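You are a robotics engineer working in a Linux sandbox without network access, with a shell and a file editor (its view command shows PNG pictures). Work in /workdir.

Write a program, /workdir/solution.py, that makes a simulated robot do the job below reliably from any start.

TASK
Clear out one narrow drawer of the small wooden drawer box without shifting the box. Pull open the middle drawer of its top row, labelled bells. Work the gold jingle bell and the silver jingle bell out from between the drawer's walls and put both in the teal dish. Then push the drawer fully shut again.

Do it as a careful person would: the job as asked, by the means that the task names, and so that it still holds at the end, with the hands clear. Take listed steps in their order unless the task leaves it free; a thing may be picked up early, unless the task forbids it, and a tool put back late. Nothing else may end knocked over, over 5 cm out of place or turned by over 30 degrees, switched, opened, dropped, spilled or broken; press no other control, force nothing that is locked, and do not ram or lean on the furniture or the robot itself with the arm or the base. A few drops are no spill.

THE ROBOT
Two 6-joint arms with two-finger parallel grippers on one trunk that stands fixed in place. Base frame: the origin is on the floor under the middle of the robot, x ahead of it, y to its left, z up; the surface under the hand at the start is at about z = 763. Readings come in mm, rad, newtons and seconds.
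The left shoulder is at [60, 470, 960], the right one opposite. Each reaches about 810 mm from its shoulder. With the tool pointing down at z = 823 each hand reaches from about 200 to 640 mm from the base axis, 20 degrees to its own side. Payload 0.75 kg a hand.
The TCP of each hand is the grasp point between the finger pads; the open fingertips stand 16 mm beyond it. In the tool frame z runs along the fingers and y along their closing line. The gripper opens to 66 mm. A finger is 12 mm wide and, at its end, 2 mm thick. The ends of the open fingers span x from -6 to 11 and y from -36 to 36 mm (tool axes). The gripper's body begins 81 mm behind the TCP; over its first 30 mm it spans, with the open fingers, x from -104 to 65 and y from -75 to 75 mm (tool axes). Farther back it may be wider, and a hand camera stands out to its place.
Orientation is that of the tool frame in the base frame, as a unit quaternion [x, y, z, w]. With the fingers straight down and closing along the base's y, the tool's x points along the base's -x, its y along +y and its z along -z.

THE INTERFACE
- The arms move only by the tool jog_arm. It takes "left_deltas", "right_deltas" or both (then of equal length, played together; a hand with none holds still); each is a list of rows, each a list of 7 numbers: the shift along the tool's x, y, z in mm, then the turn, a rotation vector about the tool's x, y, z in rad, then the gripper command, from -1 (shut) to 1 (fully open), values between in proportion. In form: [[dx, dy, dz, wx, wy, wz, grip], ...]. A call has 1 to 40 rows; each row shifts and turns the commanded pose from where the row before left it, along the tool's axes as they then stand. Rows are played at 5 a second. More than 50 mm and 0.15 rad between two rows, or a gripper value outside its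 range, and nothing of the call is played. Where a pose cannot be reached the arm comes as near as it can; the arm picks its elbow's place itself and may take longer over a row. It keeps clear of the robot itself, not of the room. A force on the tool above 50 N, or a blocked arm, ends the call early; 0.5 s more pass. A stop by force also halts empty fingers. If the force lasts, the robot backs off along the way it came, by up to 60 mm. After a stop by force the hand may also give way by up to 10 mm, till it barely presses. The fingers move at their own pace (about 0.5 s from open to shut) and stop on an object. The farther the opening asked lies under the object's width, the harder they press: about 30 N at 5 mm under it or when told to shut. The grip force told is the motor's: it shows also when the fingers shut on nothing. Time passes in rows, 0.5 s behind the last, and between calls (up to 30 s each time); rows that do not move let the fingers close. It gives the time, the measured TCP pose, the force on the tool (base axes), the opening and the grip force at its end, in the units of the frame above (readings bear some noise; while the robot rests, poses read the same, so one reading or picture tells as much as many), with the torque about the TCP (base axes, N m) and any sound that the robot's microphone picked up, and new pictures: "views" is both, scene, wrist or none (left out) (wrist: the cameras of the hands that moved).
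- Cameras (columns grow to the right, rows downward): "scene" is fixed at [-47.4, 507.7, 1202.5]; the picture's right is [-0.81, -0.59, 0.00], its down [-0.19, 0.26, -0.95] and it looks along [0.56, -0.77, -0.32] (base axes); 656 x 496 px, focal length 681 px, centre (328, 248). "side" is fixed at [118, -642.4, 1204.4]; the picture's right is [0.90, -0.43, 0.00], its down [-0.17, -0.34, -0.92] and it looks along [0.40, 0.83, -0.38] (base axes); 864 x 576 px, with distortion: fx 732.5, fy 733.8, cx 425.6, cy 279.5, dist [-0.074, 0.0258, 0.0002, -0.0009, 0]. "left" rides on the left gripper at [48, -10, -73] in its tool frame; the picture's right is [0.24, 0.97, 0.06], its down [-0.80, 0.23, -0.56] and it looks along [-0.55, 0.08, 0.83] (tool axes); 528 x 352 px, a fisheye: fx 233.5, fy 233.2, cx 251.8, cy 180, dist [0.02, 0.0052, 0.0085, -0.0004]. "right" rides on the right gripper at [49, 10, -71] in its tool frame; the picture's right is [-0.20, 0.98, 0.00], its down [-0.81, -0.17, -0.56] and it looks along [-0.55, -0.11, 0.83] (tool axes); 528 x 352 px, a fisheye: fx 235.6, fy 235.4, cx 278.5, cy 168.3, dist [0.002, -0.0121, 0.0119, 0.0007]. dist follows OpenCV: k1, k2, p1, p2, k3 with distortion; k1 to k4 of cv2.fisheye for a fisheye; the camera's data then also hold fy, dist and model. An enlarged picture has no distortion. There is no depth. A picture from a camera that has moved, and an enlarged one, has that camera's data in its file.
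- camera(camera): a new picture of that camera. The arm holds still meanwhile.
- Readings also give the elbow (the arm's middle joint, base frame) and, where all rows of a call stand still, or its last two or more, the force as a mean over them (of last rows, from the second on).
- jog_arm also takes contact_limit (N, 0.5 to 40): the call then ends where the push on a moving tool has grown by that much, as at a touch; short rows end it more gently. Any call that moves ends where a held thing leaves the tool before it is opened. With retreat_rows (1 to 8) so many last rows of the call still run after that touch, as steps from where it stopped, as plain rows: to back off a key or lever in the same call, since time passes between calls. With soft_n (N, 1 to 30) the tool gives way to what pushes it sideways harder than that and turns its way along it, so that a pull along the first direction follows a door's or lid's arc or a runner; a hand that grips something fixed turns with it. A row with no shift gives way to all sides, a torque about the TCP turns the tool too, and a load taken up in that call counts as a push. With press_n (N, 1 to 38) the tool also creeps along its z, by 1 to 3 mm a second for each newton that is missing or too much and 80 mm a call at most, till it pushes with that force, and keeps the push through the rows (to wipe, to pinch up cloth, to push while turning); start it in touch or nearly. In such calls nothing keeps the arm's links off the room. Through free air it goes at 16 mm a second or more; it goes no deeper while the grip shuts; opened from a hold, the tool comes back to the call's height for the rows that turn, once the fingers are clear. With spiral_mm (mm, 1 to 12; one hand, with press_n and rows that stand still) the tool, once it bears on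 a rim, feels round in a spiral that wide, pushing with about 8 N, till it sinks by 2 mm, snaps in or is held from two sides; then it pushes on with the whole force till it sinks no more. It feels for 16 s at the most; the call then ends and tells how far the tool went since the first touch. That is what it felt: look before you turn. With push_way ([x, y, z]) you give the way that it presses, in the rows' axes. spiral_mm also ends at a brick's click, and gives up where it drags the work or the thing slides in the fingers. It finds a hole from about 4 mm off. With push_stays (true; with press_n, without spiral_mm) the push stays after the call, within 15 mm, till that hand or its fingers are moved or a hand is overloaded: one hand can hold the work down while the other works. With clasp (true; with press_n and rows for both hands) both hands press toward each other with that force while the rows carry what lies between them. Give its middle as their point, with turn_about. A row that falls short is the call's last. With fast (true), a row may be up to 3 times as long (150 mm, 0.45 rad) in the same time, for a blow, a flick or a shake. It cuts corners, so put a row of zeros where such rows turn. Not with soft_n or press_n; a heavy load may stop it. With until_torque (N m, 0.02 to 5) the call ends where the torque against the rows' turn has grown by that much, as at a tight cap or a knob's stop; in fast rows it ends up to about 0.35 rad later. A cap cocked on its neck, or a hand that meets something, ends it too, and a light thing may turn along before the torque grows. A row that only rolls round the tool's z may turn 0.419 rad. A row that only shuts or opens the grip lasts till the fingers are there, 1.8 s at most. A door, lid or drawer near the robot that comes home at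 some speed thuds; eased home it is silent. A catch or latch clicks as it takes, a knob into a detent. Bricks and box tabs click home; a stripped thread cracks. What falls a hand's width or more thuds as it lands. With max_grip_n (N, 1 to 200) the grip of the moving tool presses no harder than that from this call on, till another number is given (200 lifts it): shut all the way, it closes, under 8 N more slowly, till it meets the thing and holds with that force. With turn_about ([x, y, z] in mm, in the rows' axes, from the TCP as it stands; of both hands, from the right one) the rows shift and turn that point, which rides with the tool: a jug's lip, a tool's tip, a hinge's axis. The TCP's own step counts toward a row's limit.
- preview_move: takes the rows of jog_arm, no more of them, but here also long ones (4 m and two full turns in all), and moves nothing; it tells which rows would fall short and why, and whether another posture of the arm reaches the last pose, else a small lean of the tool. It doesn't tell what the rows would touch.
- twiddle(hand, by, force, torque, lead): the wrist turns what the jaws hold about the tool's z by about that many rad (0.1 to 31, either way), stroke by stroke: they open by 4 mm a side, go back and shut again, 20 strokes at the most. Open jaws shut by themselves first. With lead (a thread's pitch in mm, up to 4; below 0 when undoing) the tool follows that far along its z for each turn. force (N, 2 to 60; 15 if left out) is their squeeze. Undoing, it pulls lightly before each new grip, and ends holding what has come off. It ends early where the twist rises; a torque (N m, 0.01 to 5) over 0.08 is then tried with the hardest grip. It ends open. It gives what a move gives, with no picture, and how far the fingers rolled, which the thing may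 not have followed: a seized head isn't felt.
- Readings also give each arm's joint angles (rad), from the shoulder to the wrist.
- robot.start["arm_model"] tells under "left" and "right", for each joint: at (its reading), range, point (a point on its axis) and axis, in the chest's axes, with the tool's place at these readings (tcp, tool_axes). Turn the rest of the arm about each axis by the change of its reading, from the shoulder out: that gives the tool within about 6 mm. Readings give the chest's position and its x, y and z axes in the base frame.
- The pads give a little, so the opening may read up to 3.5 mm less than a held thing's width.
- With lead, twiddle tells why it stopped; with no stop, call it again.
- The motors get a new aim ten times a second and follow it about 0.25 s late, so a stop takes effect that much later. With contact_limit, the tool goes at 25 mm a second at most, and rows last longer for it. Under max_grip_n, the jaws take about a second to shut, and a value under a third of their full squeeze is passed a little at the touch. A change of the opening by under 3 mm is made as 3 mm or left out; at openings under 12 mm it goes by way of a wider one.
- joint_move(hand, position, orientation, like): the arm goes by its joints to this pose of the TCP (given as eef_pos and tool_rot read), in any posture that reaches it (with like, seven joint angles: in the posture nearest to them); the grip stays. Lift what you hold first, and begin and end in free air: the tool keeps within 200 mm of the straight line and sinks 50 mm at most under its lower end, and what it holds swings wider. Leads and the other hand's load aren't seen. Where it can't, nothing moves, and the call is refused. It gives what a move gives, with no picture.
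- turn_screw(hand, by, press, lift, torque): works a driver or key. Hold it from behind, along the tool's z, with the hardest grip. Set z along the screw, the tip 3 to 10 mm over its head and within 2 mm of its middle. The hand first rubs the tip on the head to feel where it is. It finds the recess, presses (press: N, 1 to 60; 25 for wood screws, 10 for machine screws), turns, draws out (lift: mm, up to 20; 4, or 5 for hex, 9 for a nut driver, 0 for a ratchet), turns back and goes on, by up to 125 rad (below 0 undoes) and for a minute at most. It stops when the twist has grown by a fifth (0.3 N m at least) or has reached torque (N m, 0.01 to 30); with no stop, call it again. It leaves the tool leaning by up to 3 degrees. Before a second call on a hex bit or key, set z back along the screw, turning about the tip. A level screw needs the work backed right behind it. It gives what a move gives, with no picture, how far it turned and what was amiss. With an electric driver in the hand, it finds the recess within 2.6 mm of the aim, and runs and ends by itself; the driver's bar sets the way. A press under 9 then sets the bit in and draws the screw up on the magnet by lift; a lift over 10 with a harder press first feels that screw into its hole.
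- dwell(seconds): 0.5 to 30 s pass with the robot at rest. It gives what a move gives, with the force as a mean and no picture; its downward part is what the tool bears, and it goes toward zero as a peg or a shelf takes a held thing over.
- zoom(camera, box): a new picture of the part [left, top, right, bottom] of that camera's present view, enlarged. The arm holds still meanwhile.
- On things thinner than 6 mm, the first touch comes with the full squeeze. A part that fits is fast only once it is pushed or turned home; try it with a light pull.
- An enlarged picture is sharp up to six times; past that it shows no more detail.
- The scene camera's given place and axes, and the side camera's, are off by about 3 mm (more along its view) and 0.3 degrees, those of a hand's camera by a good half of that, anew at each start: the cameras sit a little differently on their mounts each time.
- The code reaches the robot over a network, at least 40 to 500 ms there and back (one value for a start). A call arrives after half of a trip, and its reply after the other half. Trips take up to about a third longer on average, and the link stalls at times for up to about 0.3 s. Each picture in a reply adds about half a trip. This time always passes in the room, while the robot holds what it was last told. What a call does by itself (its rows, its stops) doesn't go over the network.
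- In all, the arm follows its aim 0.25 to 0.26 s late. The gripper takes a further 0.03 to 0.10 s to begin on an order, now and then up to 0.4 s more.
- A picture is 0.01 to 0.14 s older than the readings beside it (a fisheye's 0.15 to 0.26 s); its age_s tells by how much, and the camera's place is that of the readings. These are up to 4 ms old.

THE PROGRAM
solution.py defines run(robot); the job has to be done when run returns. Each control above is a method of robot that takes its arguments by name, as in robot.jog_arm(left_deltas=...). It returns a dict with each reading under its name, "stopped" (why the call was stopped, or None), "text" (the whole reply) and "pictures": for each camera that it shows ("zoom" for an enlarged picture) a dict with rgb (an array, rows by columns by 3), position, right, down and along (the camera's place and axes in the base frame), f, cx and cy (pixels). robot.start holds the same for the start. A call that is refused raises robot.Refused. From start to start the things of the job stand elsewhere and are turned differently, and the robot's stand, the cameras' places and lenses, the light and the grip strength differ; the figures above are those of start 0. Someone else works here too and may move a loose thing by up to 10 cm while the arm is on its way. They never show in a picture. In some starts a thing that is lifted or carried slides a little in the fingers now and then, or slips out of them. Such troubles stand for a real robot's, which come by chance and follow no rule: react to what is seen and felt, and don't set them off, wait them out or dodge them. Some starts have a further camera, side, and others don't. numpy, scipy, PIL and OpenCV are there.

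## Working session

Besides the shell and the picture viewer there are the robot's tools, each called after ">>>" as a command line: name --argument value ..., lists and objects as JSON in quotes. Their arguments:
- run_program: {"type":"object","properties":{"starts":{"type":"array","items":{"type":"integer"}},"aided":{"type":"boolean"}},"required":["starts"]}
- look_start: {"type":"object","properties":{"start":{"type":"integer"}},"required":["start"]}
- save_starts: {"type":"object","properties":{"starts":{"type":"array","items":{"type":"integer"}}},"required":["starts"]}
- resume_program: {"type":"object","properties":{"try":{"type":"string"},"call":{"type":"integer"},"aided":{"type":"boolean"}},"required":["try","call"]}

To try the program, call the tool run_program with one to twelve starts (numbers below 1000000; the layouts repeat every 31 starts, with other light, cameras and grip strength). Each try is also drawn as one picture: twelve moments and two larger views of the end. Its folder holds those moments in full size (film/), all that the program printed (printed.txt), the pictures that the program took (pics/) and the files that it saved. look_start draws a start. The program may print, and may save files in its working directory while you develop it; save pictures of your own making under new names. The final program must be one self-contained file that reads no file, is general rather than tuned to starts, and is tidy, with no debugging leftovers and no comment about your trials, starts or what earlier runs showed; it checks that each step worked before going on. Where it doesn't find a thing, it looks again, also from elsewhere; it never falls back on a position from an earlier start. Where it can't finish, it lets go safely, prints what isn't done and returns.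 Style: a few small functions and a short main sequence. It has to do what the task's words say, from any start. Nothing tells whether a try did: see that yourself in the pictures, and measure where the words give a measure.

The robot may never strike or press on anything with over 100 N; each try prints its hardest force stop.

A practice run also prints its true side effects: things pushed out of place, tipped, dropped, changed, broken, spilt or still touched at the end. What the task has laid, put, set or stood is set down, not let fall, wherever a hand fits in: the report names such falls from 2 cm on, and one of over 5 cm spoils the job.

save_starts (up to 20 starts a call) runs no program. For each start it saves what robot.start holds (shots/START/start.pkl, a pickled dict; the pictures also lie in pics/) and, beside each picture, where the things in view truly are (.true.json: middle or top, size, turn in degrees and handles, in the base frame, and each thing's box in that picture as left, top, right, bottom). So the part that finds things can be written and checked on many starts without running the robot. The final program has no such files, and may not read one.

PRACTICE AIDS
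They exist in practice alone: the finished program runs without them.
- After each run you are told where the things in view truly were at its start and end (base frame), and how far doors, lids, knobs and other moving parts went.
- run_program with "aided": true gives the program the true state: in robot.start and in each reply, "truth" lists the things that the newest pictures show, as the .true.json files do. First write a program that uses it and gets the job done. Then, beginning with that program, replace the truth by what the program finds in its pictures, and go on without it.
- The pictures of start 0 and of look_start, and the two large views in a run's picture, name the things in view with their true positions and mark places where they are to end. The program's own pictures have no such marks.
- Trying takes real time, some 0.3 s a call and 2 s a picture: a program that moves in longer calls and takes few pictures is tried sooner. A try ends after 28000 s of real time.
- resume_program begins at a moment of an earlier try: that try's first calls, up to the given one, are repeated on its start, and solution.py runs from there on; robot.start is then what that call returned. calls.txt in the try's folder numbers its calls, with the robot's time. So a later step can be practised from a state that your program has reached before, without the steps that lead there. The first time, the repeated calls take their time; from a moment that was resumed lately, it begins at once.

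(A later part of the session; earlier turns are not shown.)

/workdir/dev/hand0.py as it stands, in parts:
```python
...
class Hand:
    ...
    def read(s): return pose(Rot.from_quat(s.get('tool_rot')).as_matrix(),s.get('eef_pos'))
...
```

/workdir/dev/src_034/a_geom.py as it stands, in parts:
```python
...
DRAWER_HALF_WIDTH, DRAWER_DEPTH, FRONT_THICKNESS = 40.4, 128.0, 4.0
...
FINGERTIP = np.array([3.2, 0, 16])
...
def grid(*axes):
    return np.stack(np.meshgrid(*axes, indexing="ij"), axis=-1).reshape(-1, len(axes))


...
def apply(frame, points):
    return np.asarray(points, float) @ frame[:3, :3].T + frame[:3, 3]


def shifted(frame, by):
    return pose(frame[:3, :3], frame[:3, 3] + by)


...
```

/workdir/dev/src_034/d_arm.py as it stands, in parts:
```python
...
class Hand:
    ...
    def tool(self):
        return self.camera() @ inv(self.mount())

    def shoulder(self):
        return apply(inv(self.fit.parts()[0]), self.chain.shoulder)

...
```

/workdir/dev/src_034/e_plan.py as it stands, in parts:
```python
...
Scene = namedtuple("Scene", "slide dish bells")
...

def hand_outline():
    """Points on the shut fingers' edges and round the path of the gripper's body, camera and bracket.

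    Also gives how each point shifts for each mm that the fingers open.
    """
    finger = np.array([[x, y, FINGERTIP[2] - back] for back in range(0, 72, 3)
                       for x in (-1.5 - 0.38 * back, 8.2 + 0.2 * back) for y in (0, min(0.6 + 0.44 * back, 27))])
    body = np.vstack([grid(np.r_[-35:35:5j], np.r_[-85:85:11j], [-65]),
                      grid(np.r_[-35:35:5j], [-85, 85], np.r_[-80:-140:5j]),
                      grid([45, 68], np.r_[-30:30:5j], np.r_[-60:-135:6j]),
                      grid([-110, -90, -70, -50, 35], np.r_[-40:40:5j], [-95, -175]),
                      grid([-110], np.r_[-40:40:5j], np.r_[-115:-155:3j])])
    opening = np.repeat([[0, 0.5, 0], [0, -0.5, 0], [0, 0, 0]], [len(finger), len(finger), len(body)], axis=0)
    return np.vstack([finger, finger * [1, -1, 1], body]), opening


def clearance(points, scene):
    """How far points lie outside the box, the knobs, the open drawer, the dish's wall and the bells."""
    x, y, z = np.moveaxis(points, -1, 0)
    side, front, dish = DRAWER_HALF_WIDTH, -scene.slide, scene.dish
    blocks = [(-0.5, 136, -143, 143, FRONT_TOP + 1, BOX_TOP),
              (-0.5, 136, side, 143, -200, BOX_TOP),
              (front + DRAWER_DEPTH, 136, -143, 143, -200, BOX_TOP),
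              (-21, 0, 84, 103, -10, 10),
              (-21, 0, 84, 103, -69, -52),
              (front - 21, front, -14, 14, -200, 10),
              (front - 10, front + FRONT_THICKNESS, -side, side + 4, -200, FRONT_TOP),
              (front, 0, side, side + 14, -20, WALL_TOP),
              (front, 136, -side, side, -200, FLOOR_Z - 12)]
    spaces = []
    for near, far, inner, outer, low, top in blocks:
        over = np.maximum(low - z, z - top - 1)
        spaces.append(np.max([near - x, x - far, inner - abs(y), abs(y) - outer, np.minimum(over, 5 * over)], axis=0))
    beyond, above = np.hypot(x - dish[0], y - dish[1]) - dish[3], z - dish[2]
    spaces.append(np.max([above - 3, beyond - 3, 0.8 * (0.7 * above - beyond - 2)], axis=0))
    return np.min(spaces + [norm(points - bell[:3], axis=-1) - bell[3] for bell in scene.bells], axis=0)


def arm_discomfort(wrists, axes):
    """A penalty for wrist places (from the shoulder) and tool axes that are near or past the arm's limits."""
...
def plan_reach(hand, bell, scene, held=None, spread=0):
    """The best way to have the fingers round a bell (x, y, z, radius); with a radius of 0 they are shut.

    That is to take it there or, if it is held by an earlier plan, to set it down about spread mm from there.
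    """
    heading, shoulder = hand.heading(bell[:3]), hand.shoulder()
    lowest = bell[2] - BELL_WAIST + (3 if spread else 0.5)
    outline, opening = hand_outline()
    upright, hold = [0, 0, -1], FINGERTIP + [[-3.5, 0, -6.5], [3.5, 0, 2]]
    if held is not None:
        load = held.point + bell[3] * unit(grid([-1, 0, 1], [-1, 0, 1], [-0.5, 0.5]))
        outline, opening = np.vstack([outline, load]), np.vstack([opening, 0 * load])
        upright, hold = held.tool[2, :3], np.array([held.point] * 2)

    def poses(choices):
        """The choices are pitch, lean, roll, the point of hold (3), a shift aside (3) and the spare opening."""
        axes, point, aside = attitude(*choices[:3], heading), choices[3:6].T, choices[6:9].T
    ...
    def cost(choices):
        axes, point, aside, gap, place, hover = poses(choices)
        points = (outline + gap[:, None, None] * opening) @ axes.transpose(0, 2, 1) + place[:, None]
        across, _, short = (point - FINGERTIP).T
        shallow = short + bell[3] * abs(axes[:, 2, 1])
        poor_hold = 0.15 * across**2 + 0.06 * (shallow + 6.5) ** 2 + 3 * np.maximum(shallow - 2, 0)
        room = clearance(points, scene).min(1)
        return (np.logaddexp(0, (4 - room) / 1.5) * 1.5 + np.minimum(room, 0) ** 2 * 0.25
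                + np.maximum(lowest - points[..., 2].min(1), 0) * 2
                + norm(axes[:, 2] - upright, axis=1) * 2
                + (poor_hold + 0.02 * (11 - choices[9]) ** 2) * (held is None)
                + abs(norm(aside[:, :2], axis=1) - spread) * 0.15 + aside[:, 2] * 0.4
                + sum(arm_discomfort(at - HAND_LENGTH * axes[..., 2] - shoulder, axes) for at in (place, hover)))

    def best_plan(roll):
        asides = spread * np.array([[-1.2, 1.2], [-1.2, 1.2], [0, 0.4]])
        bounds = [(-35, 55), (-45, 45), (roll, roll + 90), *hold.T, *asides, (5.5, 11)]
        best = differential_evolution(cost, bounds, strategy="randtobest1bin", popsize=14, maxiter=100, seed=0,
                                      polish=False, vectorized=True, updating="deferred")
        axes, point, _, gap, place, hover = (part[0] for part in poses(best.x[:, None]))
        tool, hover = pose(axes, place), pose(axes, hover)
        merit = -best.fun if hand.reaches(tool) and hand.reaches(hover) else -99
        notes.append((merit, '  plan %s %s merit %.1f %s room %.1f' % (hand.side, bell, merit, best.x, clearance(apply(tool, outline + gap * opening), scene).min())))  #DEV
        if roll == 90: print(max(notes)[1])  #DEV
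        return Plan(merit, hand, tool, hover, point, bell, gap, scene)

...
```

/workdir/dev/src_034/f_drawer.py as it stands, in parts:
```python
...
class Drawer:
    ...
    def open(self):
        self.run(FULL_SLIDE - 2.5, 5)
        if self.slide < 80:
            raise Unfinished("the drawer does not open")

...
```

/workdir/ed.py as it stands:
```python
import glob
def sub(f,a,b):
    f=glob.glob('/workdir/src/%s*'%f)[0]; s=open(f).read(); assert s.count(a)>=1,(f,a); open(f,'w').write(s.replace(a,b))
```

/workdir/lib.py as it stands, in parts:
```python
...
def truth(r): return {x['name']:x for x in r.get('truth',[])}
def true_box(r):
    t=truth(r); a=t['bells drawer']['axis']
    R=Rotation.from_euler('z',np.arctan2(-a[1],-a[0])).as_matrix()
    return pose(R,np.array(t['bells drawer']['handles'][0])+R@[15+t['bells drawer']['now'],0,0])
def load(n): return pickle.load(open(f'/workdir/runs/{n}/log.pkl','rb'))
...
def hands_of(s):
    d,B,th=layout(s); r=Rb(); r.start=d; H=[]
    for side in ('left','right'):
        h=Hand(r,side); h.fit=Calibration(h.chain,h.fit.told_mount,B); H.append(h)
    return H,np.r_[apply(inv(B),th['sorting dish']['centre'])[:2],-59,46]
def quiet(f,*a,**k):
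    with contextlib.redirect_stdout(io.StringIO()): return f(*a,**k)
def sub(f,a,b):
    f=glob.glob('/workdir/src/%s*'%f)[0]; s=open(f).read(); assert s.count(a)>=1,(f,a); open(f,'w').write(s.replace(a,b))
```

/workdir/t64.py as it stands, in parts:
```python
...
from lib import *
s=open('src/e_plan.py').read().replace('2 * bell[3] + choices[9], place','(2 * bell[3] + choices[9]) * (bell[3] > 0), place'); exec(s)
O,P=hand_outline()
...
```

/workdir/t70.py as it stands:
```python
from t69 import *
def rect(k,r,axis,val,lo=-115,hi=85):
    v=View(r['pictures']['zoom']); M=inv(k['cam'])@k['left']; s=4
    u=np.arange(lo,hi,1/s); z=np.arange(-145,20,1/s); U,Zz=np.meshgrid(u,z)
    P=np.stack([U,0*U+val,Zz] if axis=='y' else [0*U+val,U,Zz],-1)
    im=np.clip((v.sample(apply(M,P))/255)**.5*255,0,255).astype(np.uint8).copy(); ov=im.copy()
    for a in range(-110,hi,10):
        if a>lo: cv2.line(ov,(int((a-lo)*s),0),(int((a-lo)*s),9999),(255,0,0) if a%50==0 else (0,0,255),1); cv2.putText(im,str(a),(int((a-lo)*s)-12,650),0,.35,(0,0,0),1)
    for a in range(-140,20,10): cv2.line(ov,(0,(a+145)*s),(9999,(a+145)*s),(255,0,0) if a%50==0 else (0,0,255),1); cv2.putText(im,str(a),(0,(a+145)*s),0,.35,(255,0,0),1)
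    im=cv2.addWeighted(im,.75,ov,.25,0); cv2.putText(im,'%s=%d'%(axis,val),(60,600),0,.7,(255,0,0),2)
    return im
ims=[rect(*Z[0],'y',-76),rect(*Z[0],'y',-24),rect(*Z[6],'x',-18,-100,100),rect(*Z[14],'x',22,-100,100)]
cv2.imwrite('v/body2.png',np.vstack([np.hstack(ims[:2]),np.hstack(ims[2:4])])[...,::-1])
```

View /workdir/v/body2.png

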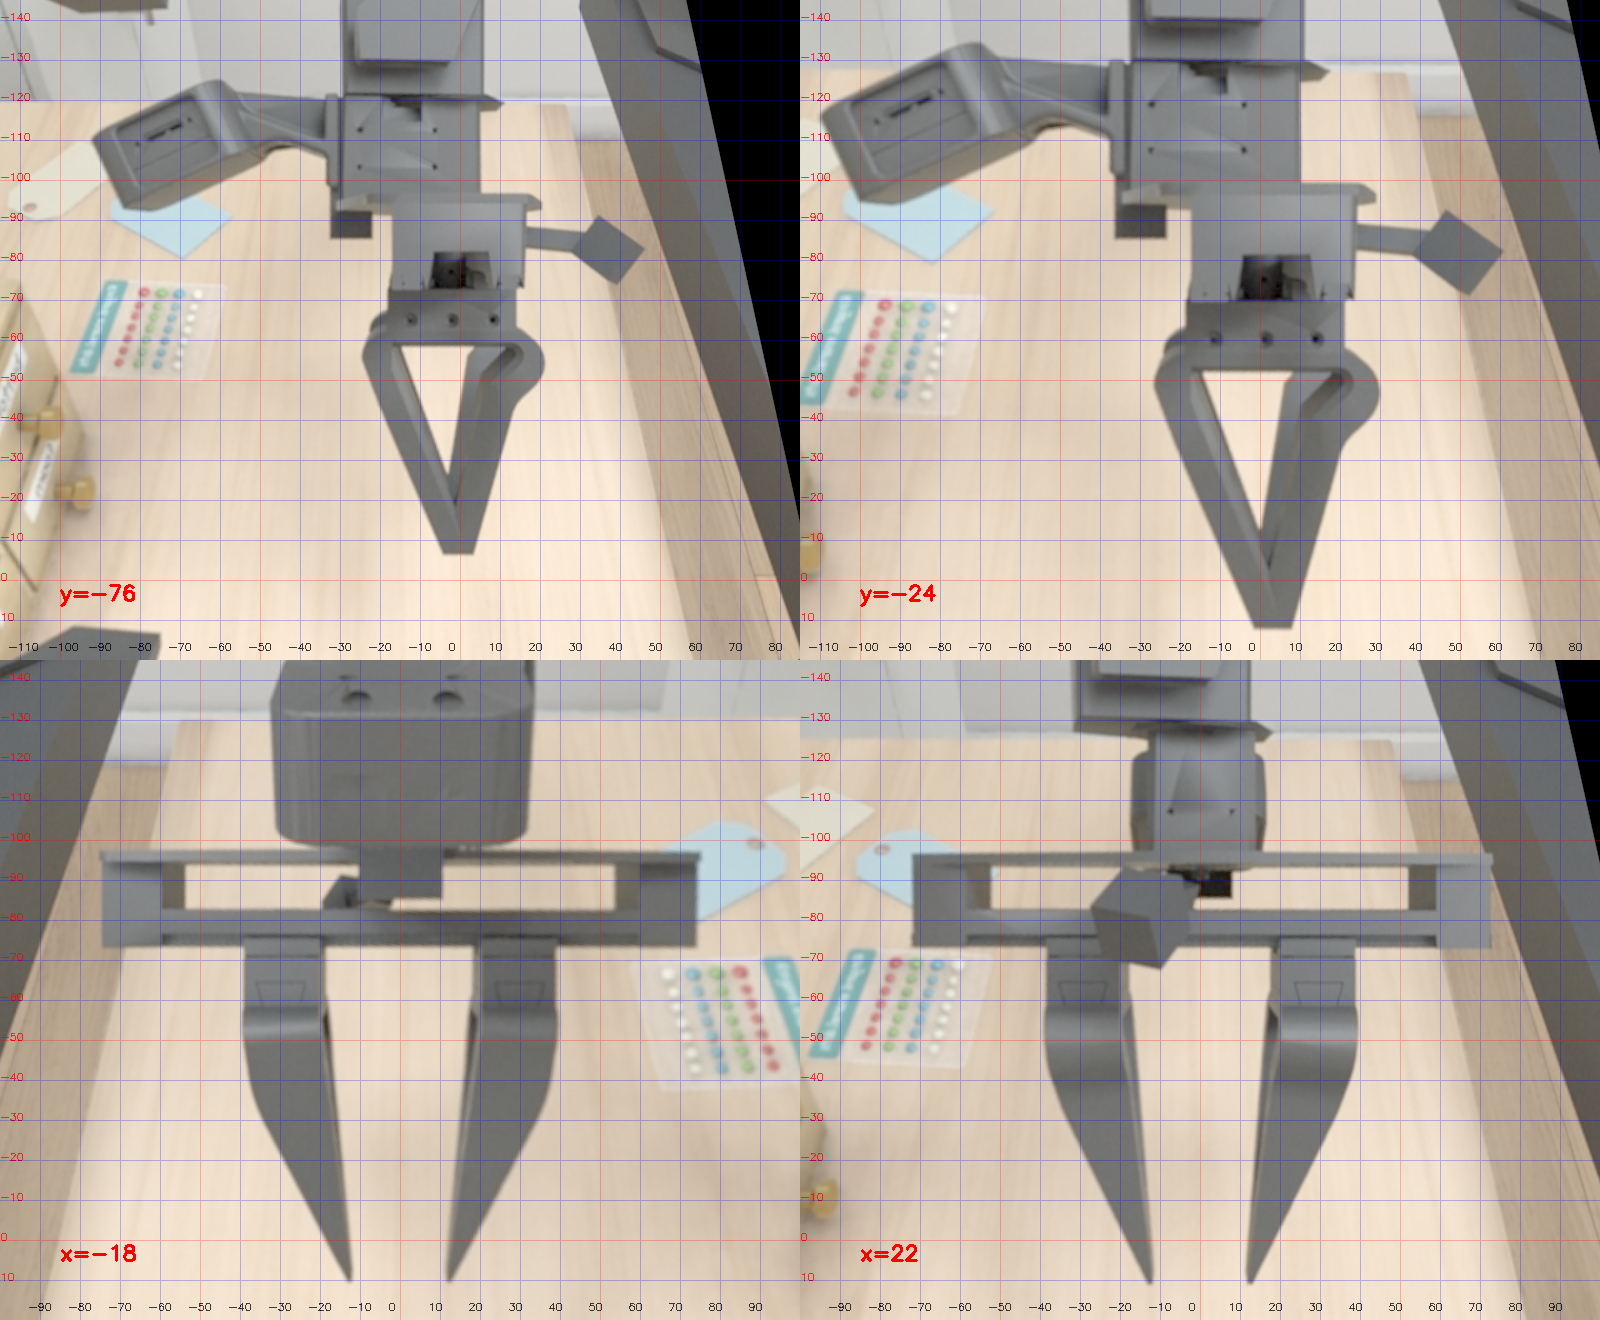

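```bash
cd /workdir
cat > t71.py <<'EOF'
from lib import *
for run in '027_start4002 027_start4003 028_start4003 028_start4011 029_start4019 023_start3003 029_start4025'.split():
    log=load(run)
    if 'truth' not in log[0][2]: continue
    B=inv(true_box(log[0][2]))
    for i,(n,k,r) in enumerate(log):
        if n=='jog_arm' and 'goal' in k and 'small drawer box' in truth(r):
            T=k['tool']; g=k['goal'][:3,3]
            if -22<g[0]<30 and abs(g[1])<40 and g[2]<26:
                c=apply(B,truth(r)['small drawer box']['centre'])
                print(run[4:],i,'err',(T-k['goal'])[:3,3],'box',c[:2],'sl',truth(r)['bells drawer']['now'],'F',r[('right' if 'right_deltas' in k else 'left')+'_ft_force'],*apply(inv(T),[[-.5,y,z] for z in (36,43) for y in (-38,38)]).round().astype(int))
EOF
python t71.py; python - <<'EOF'
import pickle,glob,numpy as np
from lib import *
M=[]
for s in range(40):
    H,_=hands_of(s); M+=[h.fit.told_mount[:3,3] for h in H]
M=np.array(M); print(M.min(0),M.max(0))
EOF
```

```text
start4002 37 err [-0.1 -0.8 -1.3] box [68.1  0.3] sl 0.0 F [-9.6, -15.8, 3.6] [-35 -37  -5] [-35  39  -5] [-40 -37  -9] [-40  39  -9]
start4002 38 err [ 0.9 -0.1 -0.9] box [68.1  0.3] sl 0.0 F [-9.1, -13.2, 3.0] [-34 -38  -5] [-34  38  -5] [-39 -38  -9] [-39  38 -10]
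start4002 113 err [-0.5 -1.2 -0.8] box [68.1  0.3] sl 91.9 F [-12.0, -16.8, 2.5] [18 36 -8] [ 17 -39  -1] [ 23  36 -14] [ 22 -40  -6]
start4002 114 err [-0.6  1.   0.7] box [68.1  0.3] sl 91.8 F [-11.0, -12.4, 2.9] [ 17  38 -24] [ 16 -37 -16] [ 22  38 -29] [ 21 -38 -21]
start4002 115 err [-1.3  1.3  0.4] box [68.1  0.3] sl 91.8 F [-16.0, -18.1, 3.5] [ 18  39 -35] [ 17 -37 -27] [ 22  38 -41] [ 22 -37 -33]
start4002 117 err [-0.2 -1.2  0.3] box [68.1  0.3] sl 91.8 F [15.9, 20.7, -5.5] [ 17  36 -16] [ 16 -39  -8] [ 22  36 -21] [ 21 -40 -14]
start4002 155 err [-1.3 -0.  -0.3] box [68.1  0.3] sl 0.4 F [-14.9, -16.4, 4.2] [-34 -38  -5] [-35  38  -5] [-40 -38 -10] [-40  38 -10]
start4002 156 err [-0. -0.  0.] box [68.1  0.3] sl 0.3 F [10.0, 12.5, -1.3] [-34 -38  -5] [-35  38  -5] [-40 -38 -10] [-40  38 -10]
start4003 39 err [-0.3  0.6 -1.4] box [68.  -0.7] sl 0.0 F [-14.3, -17.5, 3.6] [-35 -39  -5] [-35  37  -5] [-40 -39  -9] [-40  37  -9]
start4003 40 err [-0.3 -0.7 -1.9] box [68.  -0.7] sl 0.0 F [13.9, 19.9, -6.2] [-35 -37  -5] [-35  39  -5] [-40 -37  -9] [-40  39  -9]
start4003 41 err [-0.8 -1.4 -2.5] box [68.  -0.7] sl 0.0 F [-7.5, -9.8, -2.4] [-35 -37  -4] [-35  39  -5] [-40 -37  -9] [-40  39  -9]
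start4003 42 err [ 0.1 -0.6 -1.4] box [68.  -0.7] sl 0.0 F [-2.7, -2.9, -0.9] [-33 -39  -4] [-33  37  -4] [-38 -39  -8] [-38  37  -8]
start4003 43 err [ 0.3 -0.4 -1.1] box [68.  -0.7] sl 0.0 F [13.9, 20.3, -6.1] [-33 -38  -4] [-33  38  -4] [-39 -38  -8] [-39  38  -8]
start4003 120 err [ 0.8 -0.4 -0.4] box [64.   0.4] sl 90.0 F [-14.2, -16.2, 2.8] [17 40 -9] [ 20 -35   2] [ 22  40 -14] [ 25 -36  -4]
start4003 121 err [-1.2 -0.1 -0.4] box [64.   0.4] sl 90.0 F [-16.4, -16.1, 3.1] [ 18  41 -24] [ 22 -34 -13] [ 23  40 -29] [ 26 -35 -18]
start4003 122 err [0.1 0.7 0.2] box [64.   0.4] sl 90.0 F [-15.8, -17.1, 3.6] [ 17  41 -37] [ 20 -34 -25] [ 22  41 -42] [ 25 -34 -31]
start4003 124 err [1.9 0.1 1.2] box [64.   0.4] sl 90.0 F [18.3, 18.4, -5.1] [ 15  41 -17] [ 18 -35  -6] [ 20  40 -22] [ 23 -35 -11]
start4003 163 err [-1.6  0.6 -1. ] box [64.   1.4] sl 0.6 F [-24.3, -14.8, 1.6] [-34 -39  -5] [-35  37  -5] [-39 -39 -10] [-40  37 -10]
start4003 164 err [-0.1 -0.1  0.3] box [64.   1.4] sl 0.5 F [3.9, 3.8, 5.0] [-33 -39  -5] [-35  37  -5] [-39 -39 -10] [-40  37 -10]
start4003 39 err [-1.4  0.4 -2.1] box [68.   0.3] sl 0.0 F [-12.6, -15.8, 3.5] [-36 -38  -5] [-36  38  -4] [-42 -38  -9] [-42  38  -9]
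start4003 40 err [-0.2  1.6  2.4] box [68.   0.3] sl 0.0 F [9.5, 13.8, -5.2] [-32 -39  -2] [-31  37  -2] [-37 -39  -7] [-37  37  -6]
start4003 41 err [0.1 0.4 0.7] box [68.   0.3] sl 0.0 F [8.0, 13.0, 0.5] [-34 -37  -4] [-34  39  -4] [-39 -37  -9] [-39  39  -9]
start4003 42 err [ 0.3 -0.2  0.6] box [67.   0.4] sl 0.0 F [4.8, 6.3, -0.1] [-34 -37  -4] [-34  39  -4] [-39 -37  -9] [-39  39  -9]
start4003 43 err [-0.4 -1.4 -1.7] box [67.   0.4] sl 0.0 F [-12.9, -18.5, 2.2] [-36 -37  -5] [-36  39  -5] [-41 -37  -9] [-41  39 -10]
start4003 119 err [-0.1 -1.5 -2. ] box [65.  -0.6] sl 92.7 F [-13.3, -14.0, 2.4] [ 18  46 -12] [ 27 -27   6] [ 22  45 -18] [ 32 -28   1]
start4003 120 err [-0.4  1.3  1.4] box [65.  -0.6] sl 92.7 F [-15.2, -16.1, 3.9] [ 15  49 -27] [ 25 -24  -7] [ 20  48 -32] [ 30 -25 -13]
start4003 121 err [-0.9 -0.5  1.6] box [65.  -0.6] sl 92.7 F [-18.7, -18.6, 4.4] [ 16  47 -37] [ 25 -26 -19] [ 21  47 -43] [ 30 -26 -24]
start4003 122 err [-0.5 -0.1  1.9] box [66.  -0.6] sl 92.7 F [-17.1, -19.3, 5.3] [ 16  48 -38] [ 25 -25 -19] [ 20  47 -43] [ 29 -26 -24]
start4003 124 err [ 1.4 -0.6 -2.3] box [66.  -0.6] sl 92.7 F [15.6, 17.7, -7.0] [ 17  46 -22] [ 26 -27  -3] [ 21  46 -27] [ 31 -27  -8]
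start4003 163 err [-0.9  0.  -0.5] box [67.   0.4] sl 1.1 F [-24.3, -15.5, 3.1] [-32 -39  -5] [-34  37  -5] [-38 -39 -10] [-39  37 -10]
start4003 164 err [ 0.4 -0.3  0.2] box [67.   0.4] sl 0.7 F [0.0, 2.1, 4.3] [-32 -38  -5] [-33  38  -5] [-37 -38 -10] [-39  38 -10]
start4003 186 err [-0.4 -2.4 -1. ] box [66.   0.4] sl 0.7 F [-14.3, -18.9, 2.8] [-35 -36  -4] [-35  40  -4] [-40 -36  -9] [-41  40  -9]
start4003 187 err [-0.9 -1.4 -1.9] box [66.   0.4] sl 0.7 F [-11.3, -16.8, 2.5] [-36 -37  -4] [-36  39  -4] [-41 -37  -8] [-41  39  -8]
start4003 188 err [-1.2 -1.9 -2.6] box [66.   0.4] sl 0.7 F [-13.0, -17.7, 2.7] [-35 -37  -4] [-36  39  -4] [-41 -37  -8] [-41  39  -8]
start4003 189 err [-1.1 -1.  -2.3] box [66.   0.4] sl 0.7 F [-13.9, -18.2, 3.7] [-34 -39  -4] [-34  37  -3] [-40 -39  -8] [-40  37  -8]
start4003 190 err [-0.6 -1.2 -0.6] box [66.   0.4] sl 0.7 F [-7.5, -10.6, -2.1] [-32 -38  -3] [-33  38  -3] [-38 -38  -7] [-38  38  -8]
start4003 193 err [-0.2  0.7 -0.5] box [68.1  2.3] sl -0.0 F [-25.5, -16.2, 3.4] [-30 -39  -5] [-31  37  -5] [-36 -39  -9] [-37  37 -10]
start4003 194 err [ 0.1 -0.2  0.2] box [68.1  2.3] sl 0.0 F [0.3, -1.4, 5.1] [-30 -39  -5] [-31  37  -5] [-35 -39  -9] [-37  37  -9]
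start4011 38 err [-0.2  1.  -0.5] box [68.1 -0.3] sl 0.0 F [-13.3, 21.2, 4.1] [-34 -39  -4] [-34  37  -4] [-40 -39  -9] [-40  37  -9]
start4011 39 err [ 0.8 -0.6  2. ] box [68.1 -0.3] sl 0.0 F [-2.9, 6.0, -0.1] [-32 -37  -3] [-32  39  -3] [-37 -37  -7] [-37  39  -8]
start4011 40 err [ 0.8 -0.   1.2] box [68.1 -0.3] sl 0.0 F [8.5, -11.9, 0.0] [-34 -38  -4] [-34  38  -4] [-39 -38  -8] [-39  38  -9]
start4011 175 err [-0.6  0.5  0.1] box [68.1 -0.3] sl 92.5 F [-15.0, 19.9, 2.7] [20 37  1] [ 18 -39  -6] [25 37 -4] [ 23 -38 -12]
start4011 176 err [-0.6  0.6  0. ] box [68.1 -0.3] sl 92.5 F [-16.4, 20.1, 3.4] [ 20  37 -15] [ 18 -39 -22] [ 25  37 -20] [ 23 -38 -28]
start4011 177 err [-0.5  0.2  0.9] box [68.1 -0.3] sl 88.3 F [-10.5, 11.5, 3.1] [ 19  36 -26] [ 17 -39 -34] [ 24  37 -32] [ 22 -39 -39]
start4011 179 err [-0.4  0.3 -1.9] box [68.1 -0.3] sl 88.3 F [18.2, -25.2, -4.9] [21 37 -8] [ 19 -39 -16] [ 26  37 -14] [ 24 -38 -21]
start4011 262 err [-1.3 -1.3 -0. ] box [68.1 -0.3] sl 0.3 F [-14.4, 17.5, 3.3] [-35 -37  -5] [-35  39  -5] [-40 -37  -9] [-40  39  -9]
start4011 263 err [-0.1  0.  -0.1] box [68.1 -0.3] sl 0.3 F [0.6, 2.2, -0.1] [-35 -37  -5] [-35  39  -5] [-40 -37  -9] [-40  39  -9]
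start4019 42 err [ 1.2 -0.7  0.4] box [68.1 -0.8] sl 0.0 F [-7.2, 13.0, 5.2] [-32 -38  -5] [-33  38  -5] [-38 -38  -9] [-38  38  -9]
start4019 43 err [ 1.3 -0.6  1.5] box [68.1 -0.8] sl 0.0 F [4.0, -6.4, -1.0] [-32 -38  -4] [-32  38  -4] [-37 -38  -8] [-38  38  -8]
start4019 135 err [-0.3 -1.1 -0.6] box [68.1 -0.8] sl 93.0 F [-9.2, -19.0, 3.8] [ 17  45 -10] [ 26 -29   6] [ 22  44 -15] [ 30 -30   1]
start4019 136 err [-0.2  1.5  2.4] box [68.1 -0.8] sl 92.8 F [-10.2, -17.5, 5.3] [ 15  47 -24] [ 23 -27  -8] [ 20  47 -29] [ 28 -27 -14]
start4019 137 err [0.3 2.2 2.9] box [68.1 -0.8] sl 92.8 F [10.5, 27.0, -4.4] [ 15  47 -25] [ 23 -27  -9] [ 19  46 -30] [ 27 -27 -14]
start4019 138 err [0.6 3.4 4.3] box [68.1 -0.8] sl 92.8 F [10.5, 25.5, -3.5] [ 15  47 -25] [ 23 -27  -9] [ 19  46 -30] [ 27 -27 -14]
start4019 139 err [-0.1  4.7  6. ] box [68.1 -0.8] sl 93.6 F [11.1, 27.5, -3.0] [ 16  47 -24] [ 23 -26  -7] [ 20  46 -30] [ 28 -27 -13]
start4019 140 err [-0.4  5.9  8.2] box [68.1 -0.8] sl 93.5 F [8.9, 24.8, 3.9] [ 15  47 -24] [ 23 -26  -6] [ 20  46 -29] [ 28 -27 -12]
start4019 141 err [-1.3  0.8  2. ] box [68.1 -0.8] sl 89.3 F [-10.1, -19.8, 4.2] [ 16  47 -36] [ 24 -27 -20] [ 21  46 -41] [ 29 -28 -25]
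start4019 142 err [-0.3  1.2  2.3] box [68.1 -0.8] sl 88.2 F [-10.2, -15.3, 5.5] [ 16  47 -37] [ 24 -27 -21] [ 20  46 -42] [ 28 -28 -26]
start4019 143 err [-0.   1.9  3.4] box [68.1 -0.8] sl 87.9 F [7.3, 19.7, 2.5] [ 15  46 -37] [ 24 -27 -21] [ 20  46 -42] [ 28 -28 -26]
start4019 144 err [0.7 2.5 4.4] box [68.1 -0.8] sl 87.4 F [9.4, 23.3, 2.9] [ 15  46 -38] [ 23 -28 -21] [ 20  46 -43] [ 28 -28 -26]
start4019 145 err [0.2 3.4 5.7] box [68.1 -0.8] sl 88.2 F [10.9, 26.8, -4.3] [ 16  46 -37] [ 24 -27 -20] [ 21  46 -42] [ 29 -28 -25]
start4019 147 err [-1.7 -0.6 -5.2] box [68.1 -0.8] sl 90.8 F [11.4, 23.5, -7.6] [ 21  45 -21] [ 30 -29  -5] [ 26  44 -26] [ 34 -30 -10]
start4019 188 err [-1.4  0.3 -0.1] box [68.1 -0.8] sl -0.0 F [-10.5, 17.5, 6.2] [-32 -38  -3] [-32  38  -3] [-37 -38  -8] [-37  38  -7]
start4019 189 err [0.  0.1 0.1] box [68.1 -0.8] sl -0.0 F [-2.0, 0.4, 1.1] [-32 -38  -3] [-32  38  -3] [-37 -38  -8] [-37  38  -7]
[ 43.6 -17.8 -75.9] [ 54.8  19.8 -69. ]Traceback (most recent call last):
  File "/workdir/t71.py", line 3, in <module>
    log=load(run)
  File "/workdir/lib.py", line 10, in load
    def load(n): return pickle.load(open(f'/workdir/runs/{n}/log.pkl','rb'))
                                    ~~~~^^^^^^^^^^^^^^^^^^^^^^^^^^^^^^^^^^^
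FileNotFoundError: [Errno 2] No such file or directory: '/workdir/runs/023_start3003/log.pkl'
```

```bash
cd /workdir && python - <<'EOF'
s=open('src/e_plan.py').read()
a=s.index('def hand_outline'); b=s.index('def clearance')
s=s[:a]+'''def finger_outline():
    """Points on the edges of one shut finger and of the last stretch of its path."""
    back = np.arange(0, 82, 3)
    edges = np.interp(back, [0, 65], [-1.5, -26.2]), np.interp(back, [0, 54, 64], [8.2, 19, 29])
    faces = 0 * back, np.interp(back, [0, 60], [0.6, 27])
    return np.vstack([np.c_[x, y, FINGERTIP[2] - back] for x in edges for y in faces])


def body_outline():
    """Points round the gripper's rail, camera and bracket and round their path."""
    rail = [[x, y, z] for x, z in ((19, -73), (-17, -73), (-34, -89)) for y in np.r_[-75:75:23j]]
    return np.vstack([rail, grid([-34, -6, 21], [-75, 75], np.r_[-85:-140:5j]),
                      grid([36, 68], np.r_[-32:32:5j], np.r_[-63:-135:6j]),
                      grid(np.r_[-105:-55:8j], np.r_[-25:25:4j], [-96]),
                      grid([-109], np.r_[-25:25:4j], np.r_[-110:-175:5j])])


'''+s[b:]
s=s.replace('''    outline, opening = hand_outline()
''','''    finger, body = finger_outline(), body_outline()
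    outline = np.vstack([finger, finger * [1, -1, 1]])
    opening = np.repeat([[0, 0.5, 0], [0, -0.5, 0]], len(finger), axis=0)
''')
s=s.replace('''        room = clearance(points, scene).min(1)
        return (np.logaddexp(0, (4 - room) / 1.5) * 1.5 + np.minimum(room, 0) ** 2 * 0.25
''','''        room = clearance(points, scene).min(1)
        body_room = clearance(body @ axes.transpose(0, 2, 1) + place[:, None], scene).min(1)
        return (np.logaddexp(0, (4 - room) / 1.5) * 1.5 + np.minimum(room, 0) ** 2 * 0.25
                + np.maximum(14 - body_room, 0) * 0.15 + np.maximum(2 - body_room, 0) * 2
''')
s=s.replace("clearance(apply(tool, outline + gap * opening), scene).min())))  #DEV","clearance(apply(tool, outline + gap * opening), scene).min()) + ' body %.1f' % clearance(apply(tool, body), scene).min()))  #DEV")
open('src/e_plan.py','w').write(s)
EOF
cat >> lib.py <<'EOF'
def fingers(gap):
    f=finger_outline()+[0,gap/2,0]; return np.vstack([f,f*[1,-1,1]])
EOF
cat > t20.py <<'EOF'
from lib import *
from multiprocessing import Pool
def one(a):
    s,x,y=a; H,dish=hands_of(s); sc=Scene(94.5,dish,[])
    p=max((quiet(plan_reach,h,np.array([x,y,-7,8.5]),sc) for h in H),key=lambda p:p.merit)
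    return '%s%5.1f (%4.1f %4.1f r%4.1f b%4.1f)'%(p.hand.side[0],p.merit,p.point[2]-16+8.5*abs(p.tool[2,1]),p.gap-17,clearance(apply(p.tool,fingers(p.gap)),sc).min(),clearance(apply(p.tool,body_outline()),sc).min())
for s in map(int,sys.argv[1:]):
    print('layout',s)
    with Pool(4) as pool:
        for x in (-80,-70,-45,-15,0,10,22):
            print('%4d'%x,*pool.map(one,[(s,x,y) for y in (-30,-15,0,15,30)]))
EOF
nproc; time OMP_NUM_THREADS=1 python t20.py 10
```

```text
2
layout 10
 -80 r-20.2 (-5.5  8.1 r-6.2 b28.9) r -4.6 (-2.8  5.9 r 1.5 b29.2) r -1.4 (-5.4  8.3 r 4.7 b32.4) r -3.7 (-1.5  6.4 r 3.9 b19.7) r-20.2 (-5.5  8.4 r-6.2 b29.9)
 -70 r -6.9 (-1.3  5.8 r 0.2 b12.7) r -3.4 (-2.0  7.7 r 3.1 b23.2) r -0.5 (-6.4  8.7 r 5.8 b30.3) r -3.1 (-1.7  6.0 r 4.6 b25.5) r -6.8 (-0.6  5.7 r 1.5 b 9.1)
 -45 r -1.2 (-5.3  9.1 r 4.9 b27.1) r -0.5 (-5.7  9.0 r 6.4 b23.0) r -0.5 (-5.7  8.9 r 6.5 b23.1) r -0.5 (-5.7  9.0 r 6.5 b22.9) r -1.2 (-5.4  9.2 r 4.8 b27.0)
 -15 r -8.8 (-0.6  5.6 r 0.4 b 8.9) r -3.7 (-1.7  5.9 r 3.9 b21.1) r -1.2 (-5.7  7.7 r 5.0 b26.9) r -3.6 (-1.6  5.9 r 4.0 b20.7) r -9.1 (-2.3  5.5 r-0.7 b 8.0)
   0 r-13.8 ( 1.8  5.5 r-1.3 b 2.7) r -5.5 (-2.4  5.8 r 2.0 b10.8) r -3.3 (-4.5  7.3 r 2.6 b23.0) r -5.5 (-2.5  6.1 r 1.9 b10.8) l-18.9 (-2.3 10.5 r-5.4 b14.0)
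  10 r-23.6 ( 2.0  5.9 r-4.9 b 2.1) l -8.7 (-2.3  5.7 r 0.4 b 2.2) r -5.5 (-4.5  5.9 r 1.9 b 6.7) r -8.7 (-3.0  5.9 r 0.0 b 2.2) r-25.1 (-2.4  7.0 r-6.6 b11.0)
  22 r-36.5 ( 2.4  5.5 r-7.4 b 1.7) l-22.9 ( 0.9  5.5 r-4.7 b 2.0) r-12.7 ( 1.3 10.6 r-0.7 b 2.0) l-25.5 (-1.6  6.4 r-6.4 b 3.0) r-36.8 ( 2.3  5.6 r-7.7 b 1.7)
real	0m54.935s
user	1m29.253s
sys	0m2.217s
```

```bash
cd /workdir && python - <<'EOF'
from ed import sub
sub('e',"grid(np.r_[-105:-55:8j], np.r_[-25:25:4j], [-96]),","[[x, y, -107 - 0.13 * x] for x in range(-105, -35, 4) for y in (-25, 0, 25)],")
sub('e',"(front - 10, front + FRONT_THICKNESS,","(front - 4, front + FRONT_THICKNESS,")
EOF
cat > t58.py <<'EOF'
from lib import *
from multiprocessing import Pool
def one(a):
    s,b=a; H,dish=hands_of(s); sc=Scene(94,dish,[])
    p=max((quiet(plan_reach,h,np.array([*b,-7,9.]),sc) for h in H),key=lambda p:p.merit); h=p.hand
    out=[f"{b} {h.side} merit {p.merit:.1f} gap {p.gap:.1f} shallow {p.point[2]-16+9*abs(p.tool[2,1]):.1f} across {p.point[0]-3.2:.1f} x {p.tool[:3,0].round(2).tolist()} y {p.tool[:3,1].round(2).tolist()} z {p.tool[:3,2].round(2).tolist()} disc {[arm_discomfort((t[:3,3]-200*t[:3,2]-h.shoulder())[None],t[None,:3,:3]) for t in (p.tool,p.hover)]}"]
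    for O,lim in ((fingers(p.gap),1.5),(body_outline(),1.5)):
        pts=apply(p.tool,O); c=clearance(pts,sc); shown=[]
        for i in np.argsort(c)[:40]:
            if c[i]<min(c.min()+lim,10) and all(norm(pts[i]-q)>22 for q in shown): shown.append(pts[i]); out.append(f'      {O[i]} {pts[i]} {c[i]:.1f}')
    return '\n'.join(out)
with Pool(2) as pool: print(*pool.map(one,[(10,b) for b in ([9,-29],[9,29],[15,-16],[0,28],[20,0],[-80,29],[-80,-29],[-12,31])]),sep='\n')
EOF
OMP_NUM_THREADS=1 python t58.py
```

```text
[9, -29] right merit -17.2 gap 23.5 shallow 2.0 across 0.7 x [0.8, -0.05, 0.6] y [-0.24, -0.94, 0.25] z [0.55, -0.34, -0.76] disc [array([0.]), array([0.])]
      [ 25.  -38.8 -44. ] [ 2.4 26.8 41.5] -2.9
      [-23.2  37.4 -41. ] [-53.  -43.3  29.2] -2.9
      [ 14.2  25.6 -14. ] [ -5.4 -43.3  28.1] -2.9
      [-15.2  28.2 -20. ] [-32.8 -42.2  15.7] -1.8
      [-61.  -25.  -99.1] [-100.    37.1   35.2] 2.0
[9, 29] left merit -24.0 gap 26.2 shallow -2.8 across 1.5 x [0.84, 0.19, 0.51] y [0.19, -0.98, 0.04] z [0.51, 0.06, -0.86] disc [array([0.]), array([0.])]
      [ 10.  -17.7   7. ] [ 7.2 47.  -0.1] -6.6
      [ -9.5 -22.9  -5. ] [-16.2  47.8   0.1] -6.6
[15, -16] right merit -10.4 gap 23.6 shallow -0.2 across 1.7 x [0.72, -0.13, 0.68] y [-0.21, -0.98, 0.04] z [0.66, -0.17, -0.74] disc [array([0.]), array([0.])]
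      [-24.3  38.8 -44. ] [-53.3 -40.   18.4] 0.4
      [ 18.4 -34.8 -35. ] [-0.9 24.8 38. ] 0.4
      [ 16.   29.6 -23. ] [ -8.4 -39.8  29.9] 0.6
      [-26.2 -38.8 -65. ] [-52.1  39.6  29.8] 0.8
      [ -53.   -25.  -100.1] [-97.5  35.6  38. ] 2.0
[0, 28] right merit -12.4 gap 23.5 shallow 2.0 across -0.9 x [0.86, 0.03, 0.51] y [0.21, -0.93, -0.31] z [0.46, 0.37, -0.8] disc [array([0.]), array([0.])]
      [ 14.2 -25.6 -14. ] [-8.8 41.1 30.4] -0.7
      [ 25.   38.8 -44. ] [  0.2 -29.4  40.2] -0.7
      [-19.7 -33.5 -32. ] [-48.   40.8  30. ] -0.4
      [-11.8 -24.2 -11. ] [-29.4  40.3  14.3] 0.1
      [ 10.  -16.3   7. ] [-0.7 40.3  8.5] 0.1
      [-17.   54.5 -73. ] [-46.1 -56.   37.1] 6.1
      [-65.   25.  -98.5] [-105.5  -39.5   42.3] 7.5
[20, 0] left merit -7.8 gap 23.9 shallow -2.3 across 0.9 x [0.72, 0.0, 0.7] y [0.0, -1.0, 0.0] z [0.7, 0.0, -0.72] disc [array([0.]), array([0.])]
      [ 17.8  33.7 -32. ] [ -1.9 -33.6  35.3] 1.4
      [ 17.8 -11.9 -32. ] [-2.  11.9 35.3] 1.5
      [-26.2  38.9 -65. ] [-56.5 -38.9  28.4] 1.5
      [-24.3 -38.9 -44. ] [-40.5  38.9  14.7] 1.5
      [-23.2  37.6 -41. ] [-37.6 -37.6  13.3] 2.8
      [ -49.   -25.  -100.6] [-97.7  25.   38.2] 2.2
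      [ -49.     0.  -100.6] [-97.7  -0.   38.2] 2.2
      [ -49.    25.  -100.6] [-97.7 -25.   38.2] 2.2
      [-81.    0.  -96.5] [-117.8   -0.    12.9] 2.8
[-80, 29] right merit -9.4 gap 28.9 shallow -2.3 across -2.3 x [-0.56, -0.8, -0.2] y [-0.83, 0.55, 0.12] z [0.02, 0.23, -0.97] disc [array([0.]), array([0.])]
      [ 8.2 14.4 16. ] [-96.   31.9 -10.1] -2.0
      [-15.2  14.4 -20. ] [-83.4  42.4  29.6] -2.0
[-80, -29] right merit -8.5 gap 28.9 shallow -3.4 across 2.3 x [0.59, -0.81, 0.05] y [-0.81, -0.58, 0.11] z [-0.06, -0.1, -0.99] disc [array([0.]), array([0.])]
      [-1.5 14.5 16. ] [-96.1 -32.2 -10.1] -1.9
      [ 16.   14.5 -23. ] [-83.3 -42.2  29.4] -1.8
[-12, 31] right merit -13.1 gap 23.5 shallow 2.0 across 0.4 x [-0.03, 1.0, 0.08] y [0.92, -0.0, 0.39] z [0.39, 0.08, -0.92] disc [array([0.]), array([0.])]
      [-17.5  30.8 -26. ] [ 1.2  6.6 40.6] -1.7
      [ 22.  -37.4 -41. ] [-68.6  44.9  30.7] -1.7
      [ 16.6  30.8 -26. ] [ 0.2 40.5 43.2] -0.7
      [ 17.2 -11.8 -29. ] [-40.2  41.   29.3] -0.6
```

```bash
cd /workdir && python - <<'EOF'
from ed import sub
sub('e',"[[x, y, -107 - 0.13 * x] for x in range(-105, -35, 4) for y in (-25, 0, 25)],","[[x, y, -124 - 0.3 * x] for x in range(-104, -35, 6) for y in (-25, 0, 25)],")
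sub('e',"(front - 4, front + FRONT_THICKNESS,","(front - 10, front + FRONT_THICKNESS,")
EOF
cat > t68.py <<'EOF'
from lib import *
from multiprocessing import Pool
def one(a):
    s,b=a; H,dish=hands_of(s); sc=Scene(94,dish,[])
    inward=np.array([0,-np.sign(b[1]),0]); spot=np.r_[np.r_[b,-7]-5.5*inward+[0,0,7],0]
    p=max((quiet(plan_reach,h,spot,sc) for h in H),key=lambda p:p.merit)
    way=inward+[0.35*np.sign(-45-b[0]),0,0]
    return (s,b,p.hand.side,'%.1f'%p.merit,'y',p.tool[:3,1].round(2).tolist(),'z',p.tool[:3,2].round(2).tolist(),'tip',apply(p.tool,FINGERTIP),*[[round(float(clearance(apply(shifted(p.tool,L*way),O),sc).min()),1) for L in (0,7,14,21,28)] for O in (fingers(0),body_outline())])
with Pool(2) as pool:
    for r in pool.map(one,[(s,b) for s in (10,20) for b in ([9,-29],[9,29],[20,-29],[20,29],[-5,30],[20,-16],[-80,29],[-80,-29])]): print(*r)
EOF
OMP_NUM_THREADS=1 python t68.py; sed -i 's/Pool(4)/Pool(2)/' t20.py; OMP_NUM_THREADS=1 python t20.py 10 20
```

```text
10 [9, -29] left -6.7 y [-0.26, -0.94, 0.24] z [0.61, -0.35, -0.71] tip [ 10.1 -35.4  -2.5] [1.8, 3.4, 4.8, 0.0, -7.0] [2.1, 3.7, 4.2, 6.8, 6.8]
10 [9, 29] right -7.7 y [0.2, -0.95, -0.25] z [0.54, 0.32, -0.78] tip [ 9.3 35.1 -2.2] [0.1, 1.7, 3.3, 3.5, -1.6] [6.9, 7.4, 9.8, 11.9, 12.0]
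10 [20, -29] left -15.1 y [-0.15, -0.95, 0.28] z [0.63, -0.31, -0.71] tip [ 17.2 -34.    0.2] [-1.9, -0.5, 1.3, 2.9, -1.2] [2.0, 2.8, 4.7, 6.6, 7.5]
10 [20, 29] left -16.5 y [0.28, -0.96, 0.05] z [0.7, 0.17, -0.7] tip [17.2 33.6 -1. ] [-2.6, -1.3, 1.0, 2.3, 0.6] [2.0, 2.0, 4.3, 6.1, 5.8]
10 [-5, 30] right -4.4 y [0.16, -0.92, -0.36] z [0.36, 0.39, -0.85] tip [-4.2 36.6 -2.3] [2.9, 3.5, 6.0, 3.9, -0.7] [9.4, 11.9, 14.3, 15.2, 16.7]
10 [20, -16] right -8.1 y [-0.14, -0.99, -0.03] z [0.76, -0.09, -0.64] tip [ 21.3 -21.6  -2.4] [0.6, 1.4, 3.0, 3.6, -3.4] [2.1, -0.4, -2.4, -3.3, -3.4]
10 [-80, 29] right -2.7 y [0.1, 0.92, 0.38] z [-0.22, 0.4, -0.89] tip [-80.7  36.   -3.5] [3.6, 6.0, 6.1, 5.6, 1.9] [13.6, 13.8, 13.8, 13.8, 13.8]
10 [-80, -29] left -3.7 y [0.02, 0.9, -0.43] z [-0.14, -0.43, -0.89] tip [-79.7 -36.1  -3.2] [2.9, 2.9, 5.3, 5.3, 3.2] [13.4, 14.3, 16.3, 18.4, 16.1]
20 [9, -29] left -8.3 y [-0.18, -0.95, 0.25] z [0.52, -0.31, -0.8] tip [  8.6 -35.1  -2.5] [-0.5, 1.2, 2.8, 4.8, 0.2] [8.4, 10.0, 11.3, 12.1, 14.1]
20 [9, 29] left -6.7 y [0.26, -0.93, -0.24] z [0.61, 0.35, -0.71] tip [10.  35.4 -2.4] [2.0, 3.4, 4.8, -0.2, -6.8] [2.0, 3.6, 4.3, 6.9, 6.9]
20 [20, -29] left -21.9 y [0.12, -0.97, 0.2] z [0.69, -0.06, -0.72] tip [ 20.8 -34.9  -2.3] [-5.6, -6.9, -6.7, -2.5, 2.7] [2.2, -2.1, -2.7, 0.1, 1.4]
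20 [20, 29] left -15.1 y [0.15, -0.95, -0.27] z [0.63, 0.31, -0.71] tip [17.3 34.   0.1] [-1.9, -0.5, 1.3, 3.0, -1.1] [2.1, 2.9, 4.8, 6.6, 7.5]
20 [-5, 30] left -4.4 y [0.16, -0.92, -0.36] z [0.36, 0.39, -0.85] tip [-3.9 36.8 -2.8] [2.6, 3.3, 5.7, 4.1, -0.6] [8.9, 11.4, 13.8, 15.1, 16.3]
20 [20, -16] right -8.1 y [-0.14, -0.99, -0.03] z [0.76, -0.09, -0.65] tip [ 21.2 -21.6  -2.5] [0.6, 1.4, 3.0, 3.6, -3.4] [2.3, -0.4, -1.9, -2.8, -3.4]
20 [-80, 29] right -3.3 y [-0.01, 0.9, 0.43] z [-0.16, 0.42, -0.89] tip [-79.9  35.9  -3. ] [3.3, 3.4, 5.8, 5.9, 3.2] [13.3, 14.2, 16.2, 17.8, 15.3]
20 [-80, -29] left -2.7 y [-0.1, 0.92, -0.39] z [-0.22, -0.4, -0.89] tip [-80.5 -36.   -3.5] [3.6, 5.8, 6.1, 5.6, 1.9] [13.6, 14.1, 14.1, 14.1, 14.1]
layout 10
 -80 r-20.2 (-5.2  9.0 r-6.2 b28.8) r -4.6 (-2.7  5.5 r 1.6 b29.0) r -1.4 (-5.4  8.3 r 4.7 b29.5) r -3.6 (-1.7  6.2 r 3.8 b17.1) r-20.2 (-5.6  8.0 r-6.2 b29.0)
 -70 r -6.9 (-1.3  5.8 r 0.2 b12.7) r -3.4 (-2.0  7.7 r 3.1 b23.2) r -0.5 (-6.3  8.7 r 5.8 b30.4) r -3.1 (-1.5  7.5 r 4.5 b26.6) r -6.9 (-0.6  6.7 r 1.1 b 9.8)
 -45 r -1.2 (-5.3  9.1 r 4.9 b27.1) r -0.5 (-5.7  9.0 r 6.4 b23.0) r -0.5 (-5.7  8.9 r 6.5 b23.2) r -0.5 (-5.7  9.0 r 6.5 b23.2) r -1.2 (-5.4  9.2 r 4.8 b27.0)
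 -15 r -9.0 ( 2.0  5.5 r 2.4 b 7.6) r -3.7 (-1.7  5.9 r 3.9 b21.1) r -1.2 (-5.7  7.7 r 5.0 b26.9) r -3.6 (-1.8  6.2 r 3.8 b21.3) r -8.7 (-1.8  5.6 r-0.6 b11.4)
   0 l-13.1 ( 1.4  5.6 r-1.3 b 3.6) l -5.0 (-2.4  5.6 r 2.0 b13.9) r -3.3 (-4.3  7.2 r 2.6 b23.6) r -5.0 (-2.3  5.6 r 2.1 b14.2) r-17.0 (-5.2 10.9 r-4.1 b 2.9)
  10 l-16.7 ( 1.9  5.5 r-2.6 b 2.5) r -7.3 (-3.3  5.5 r 1.1 b 3.8) r -4.7 (-4.7  5.5 r 2.1 b11.2) r -7.3 (-3.2  5.7 r 1.0 b 3.9) r-19.9 (-0.8  6.3 r-4.7 b 2.1)
  22 l-31.2 ( 1.9  5.6 r-6.6 b 1.3) r-14.4 ( 1.9  5.8 r-0.7 b 2.0) l -7.1 (-3.0  5.6 r 2.1 b 2.0) r-14.4 ( 1.6  5.5 r-0.7 b 2.0) r-31.6 ( 2.0  5.6 r-6.8 b 1.7)
layout 20
 -80 l-12.0 ( 2.0  5.6 r-1.3 b13.0) l -3.6 (-1.6  6.5 r 3.8 b16.9) l -1.3 (-5.5  8.4 r 4.7 b29.5) l -3.7 (-2.0  5.6 r 3.5 b18.5) r-12.6 ( 2.0  5.5 r-1.4 b12.8)
 -70 l -6.8 (-0.6  5.6 r 1.6 b 9.1) l -3.1 (-1.2  7.9 r 4.7 b26.1) l -0.5 (-6.4  8.5 r 5.9 b30.3) l -3.1 (-1.4  7.6 r 4.6 b26.4) l -6.8 (-0.7  5.8 r 1.4 b 9.0)
 -45 l -1.2 (-5.4  8.9 r 5.0 b27.0) l -0.5 (-5.7  9.0 r 6.4 b23.1) l -0.5 (-5.7  9.0 r 6.4 b23.1) l -0.5 (-5.7  8.9 r 6.5 b23.1) l -1.2 (-5.4  9.2 r 4.9 b26.9)
 -15 l -9.7 ( 1.2  5.5 r-0.1 b11.2) l -3.6 (-1.8  6.2 r 3.8 b21.1) l -1.2 (-5.7  7.6 r 5.1 b26.8) l -3.6 (-1.7  6.0 r 3.9 b21.0) l -8.1 (-2.1  5.5 r-0.2 b11.7)
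   0 l-18.9 (-2.5 10.4 r-5.4 b14.2) l -5.1 (-2.3  5.6 r 2.1 b14.0) l -3.3 (-4.6  7.6 r 2.4 b23.9) r -5.0 (-2.4  5.7 r 2.0 b13.8) r-13.2 ( 1.5  5.6 r-1.3 b 3.7)
  10 l-19.6 (-0.8  5.6 r-4.5 b 2.0) l -7.4 (-2.6  6.0 r 1.0 b 5.3) l -4.7 (-4.5  6.4 r 1.7 b12.8) l -7.3 (-3.4  5.6 r 1.0 b 4.3) l-16.7 ( 1.9  5.5 r-2.6 b 2.2)
  22 l-31.8 ( 2.0  5.5 r-7.0 b 2.2) l-16.6 ( 0.9  5.5 r-2.5 b 2.6) r -7.1 (-3.0  5.5 r 2.1 b 2.0) l-14.4 ( 1.9  5.5 r-0.7 b 2.0) l-31.1 ( 1.9  5.8 r-6.6 b 1.3)
```

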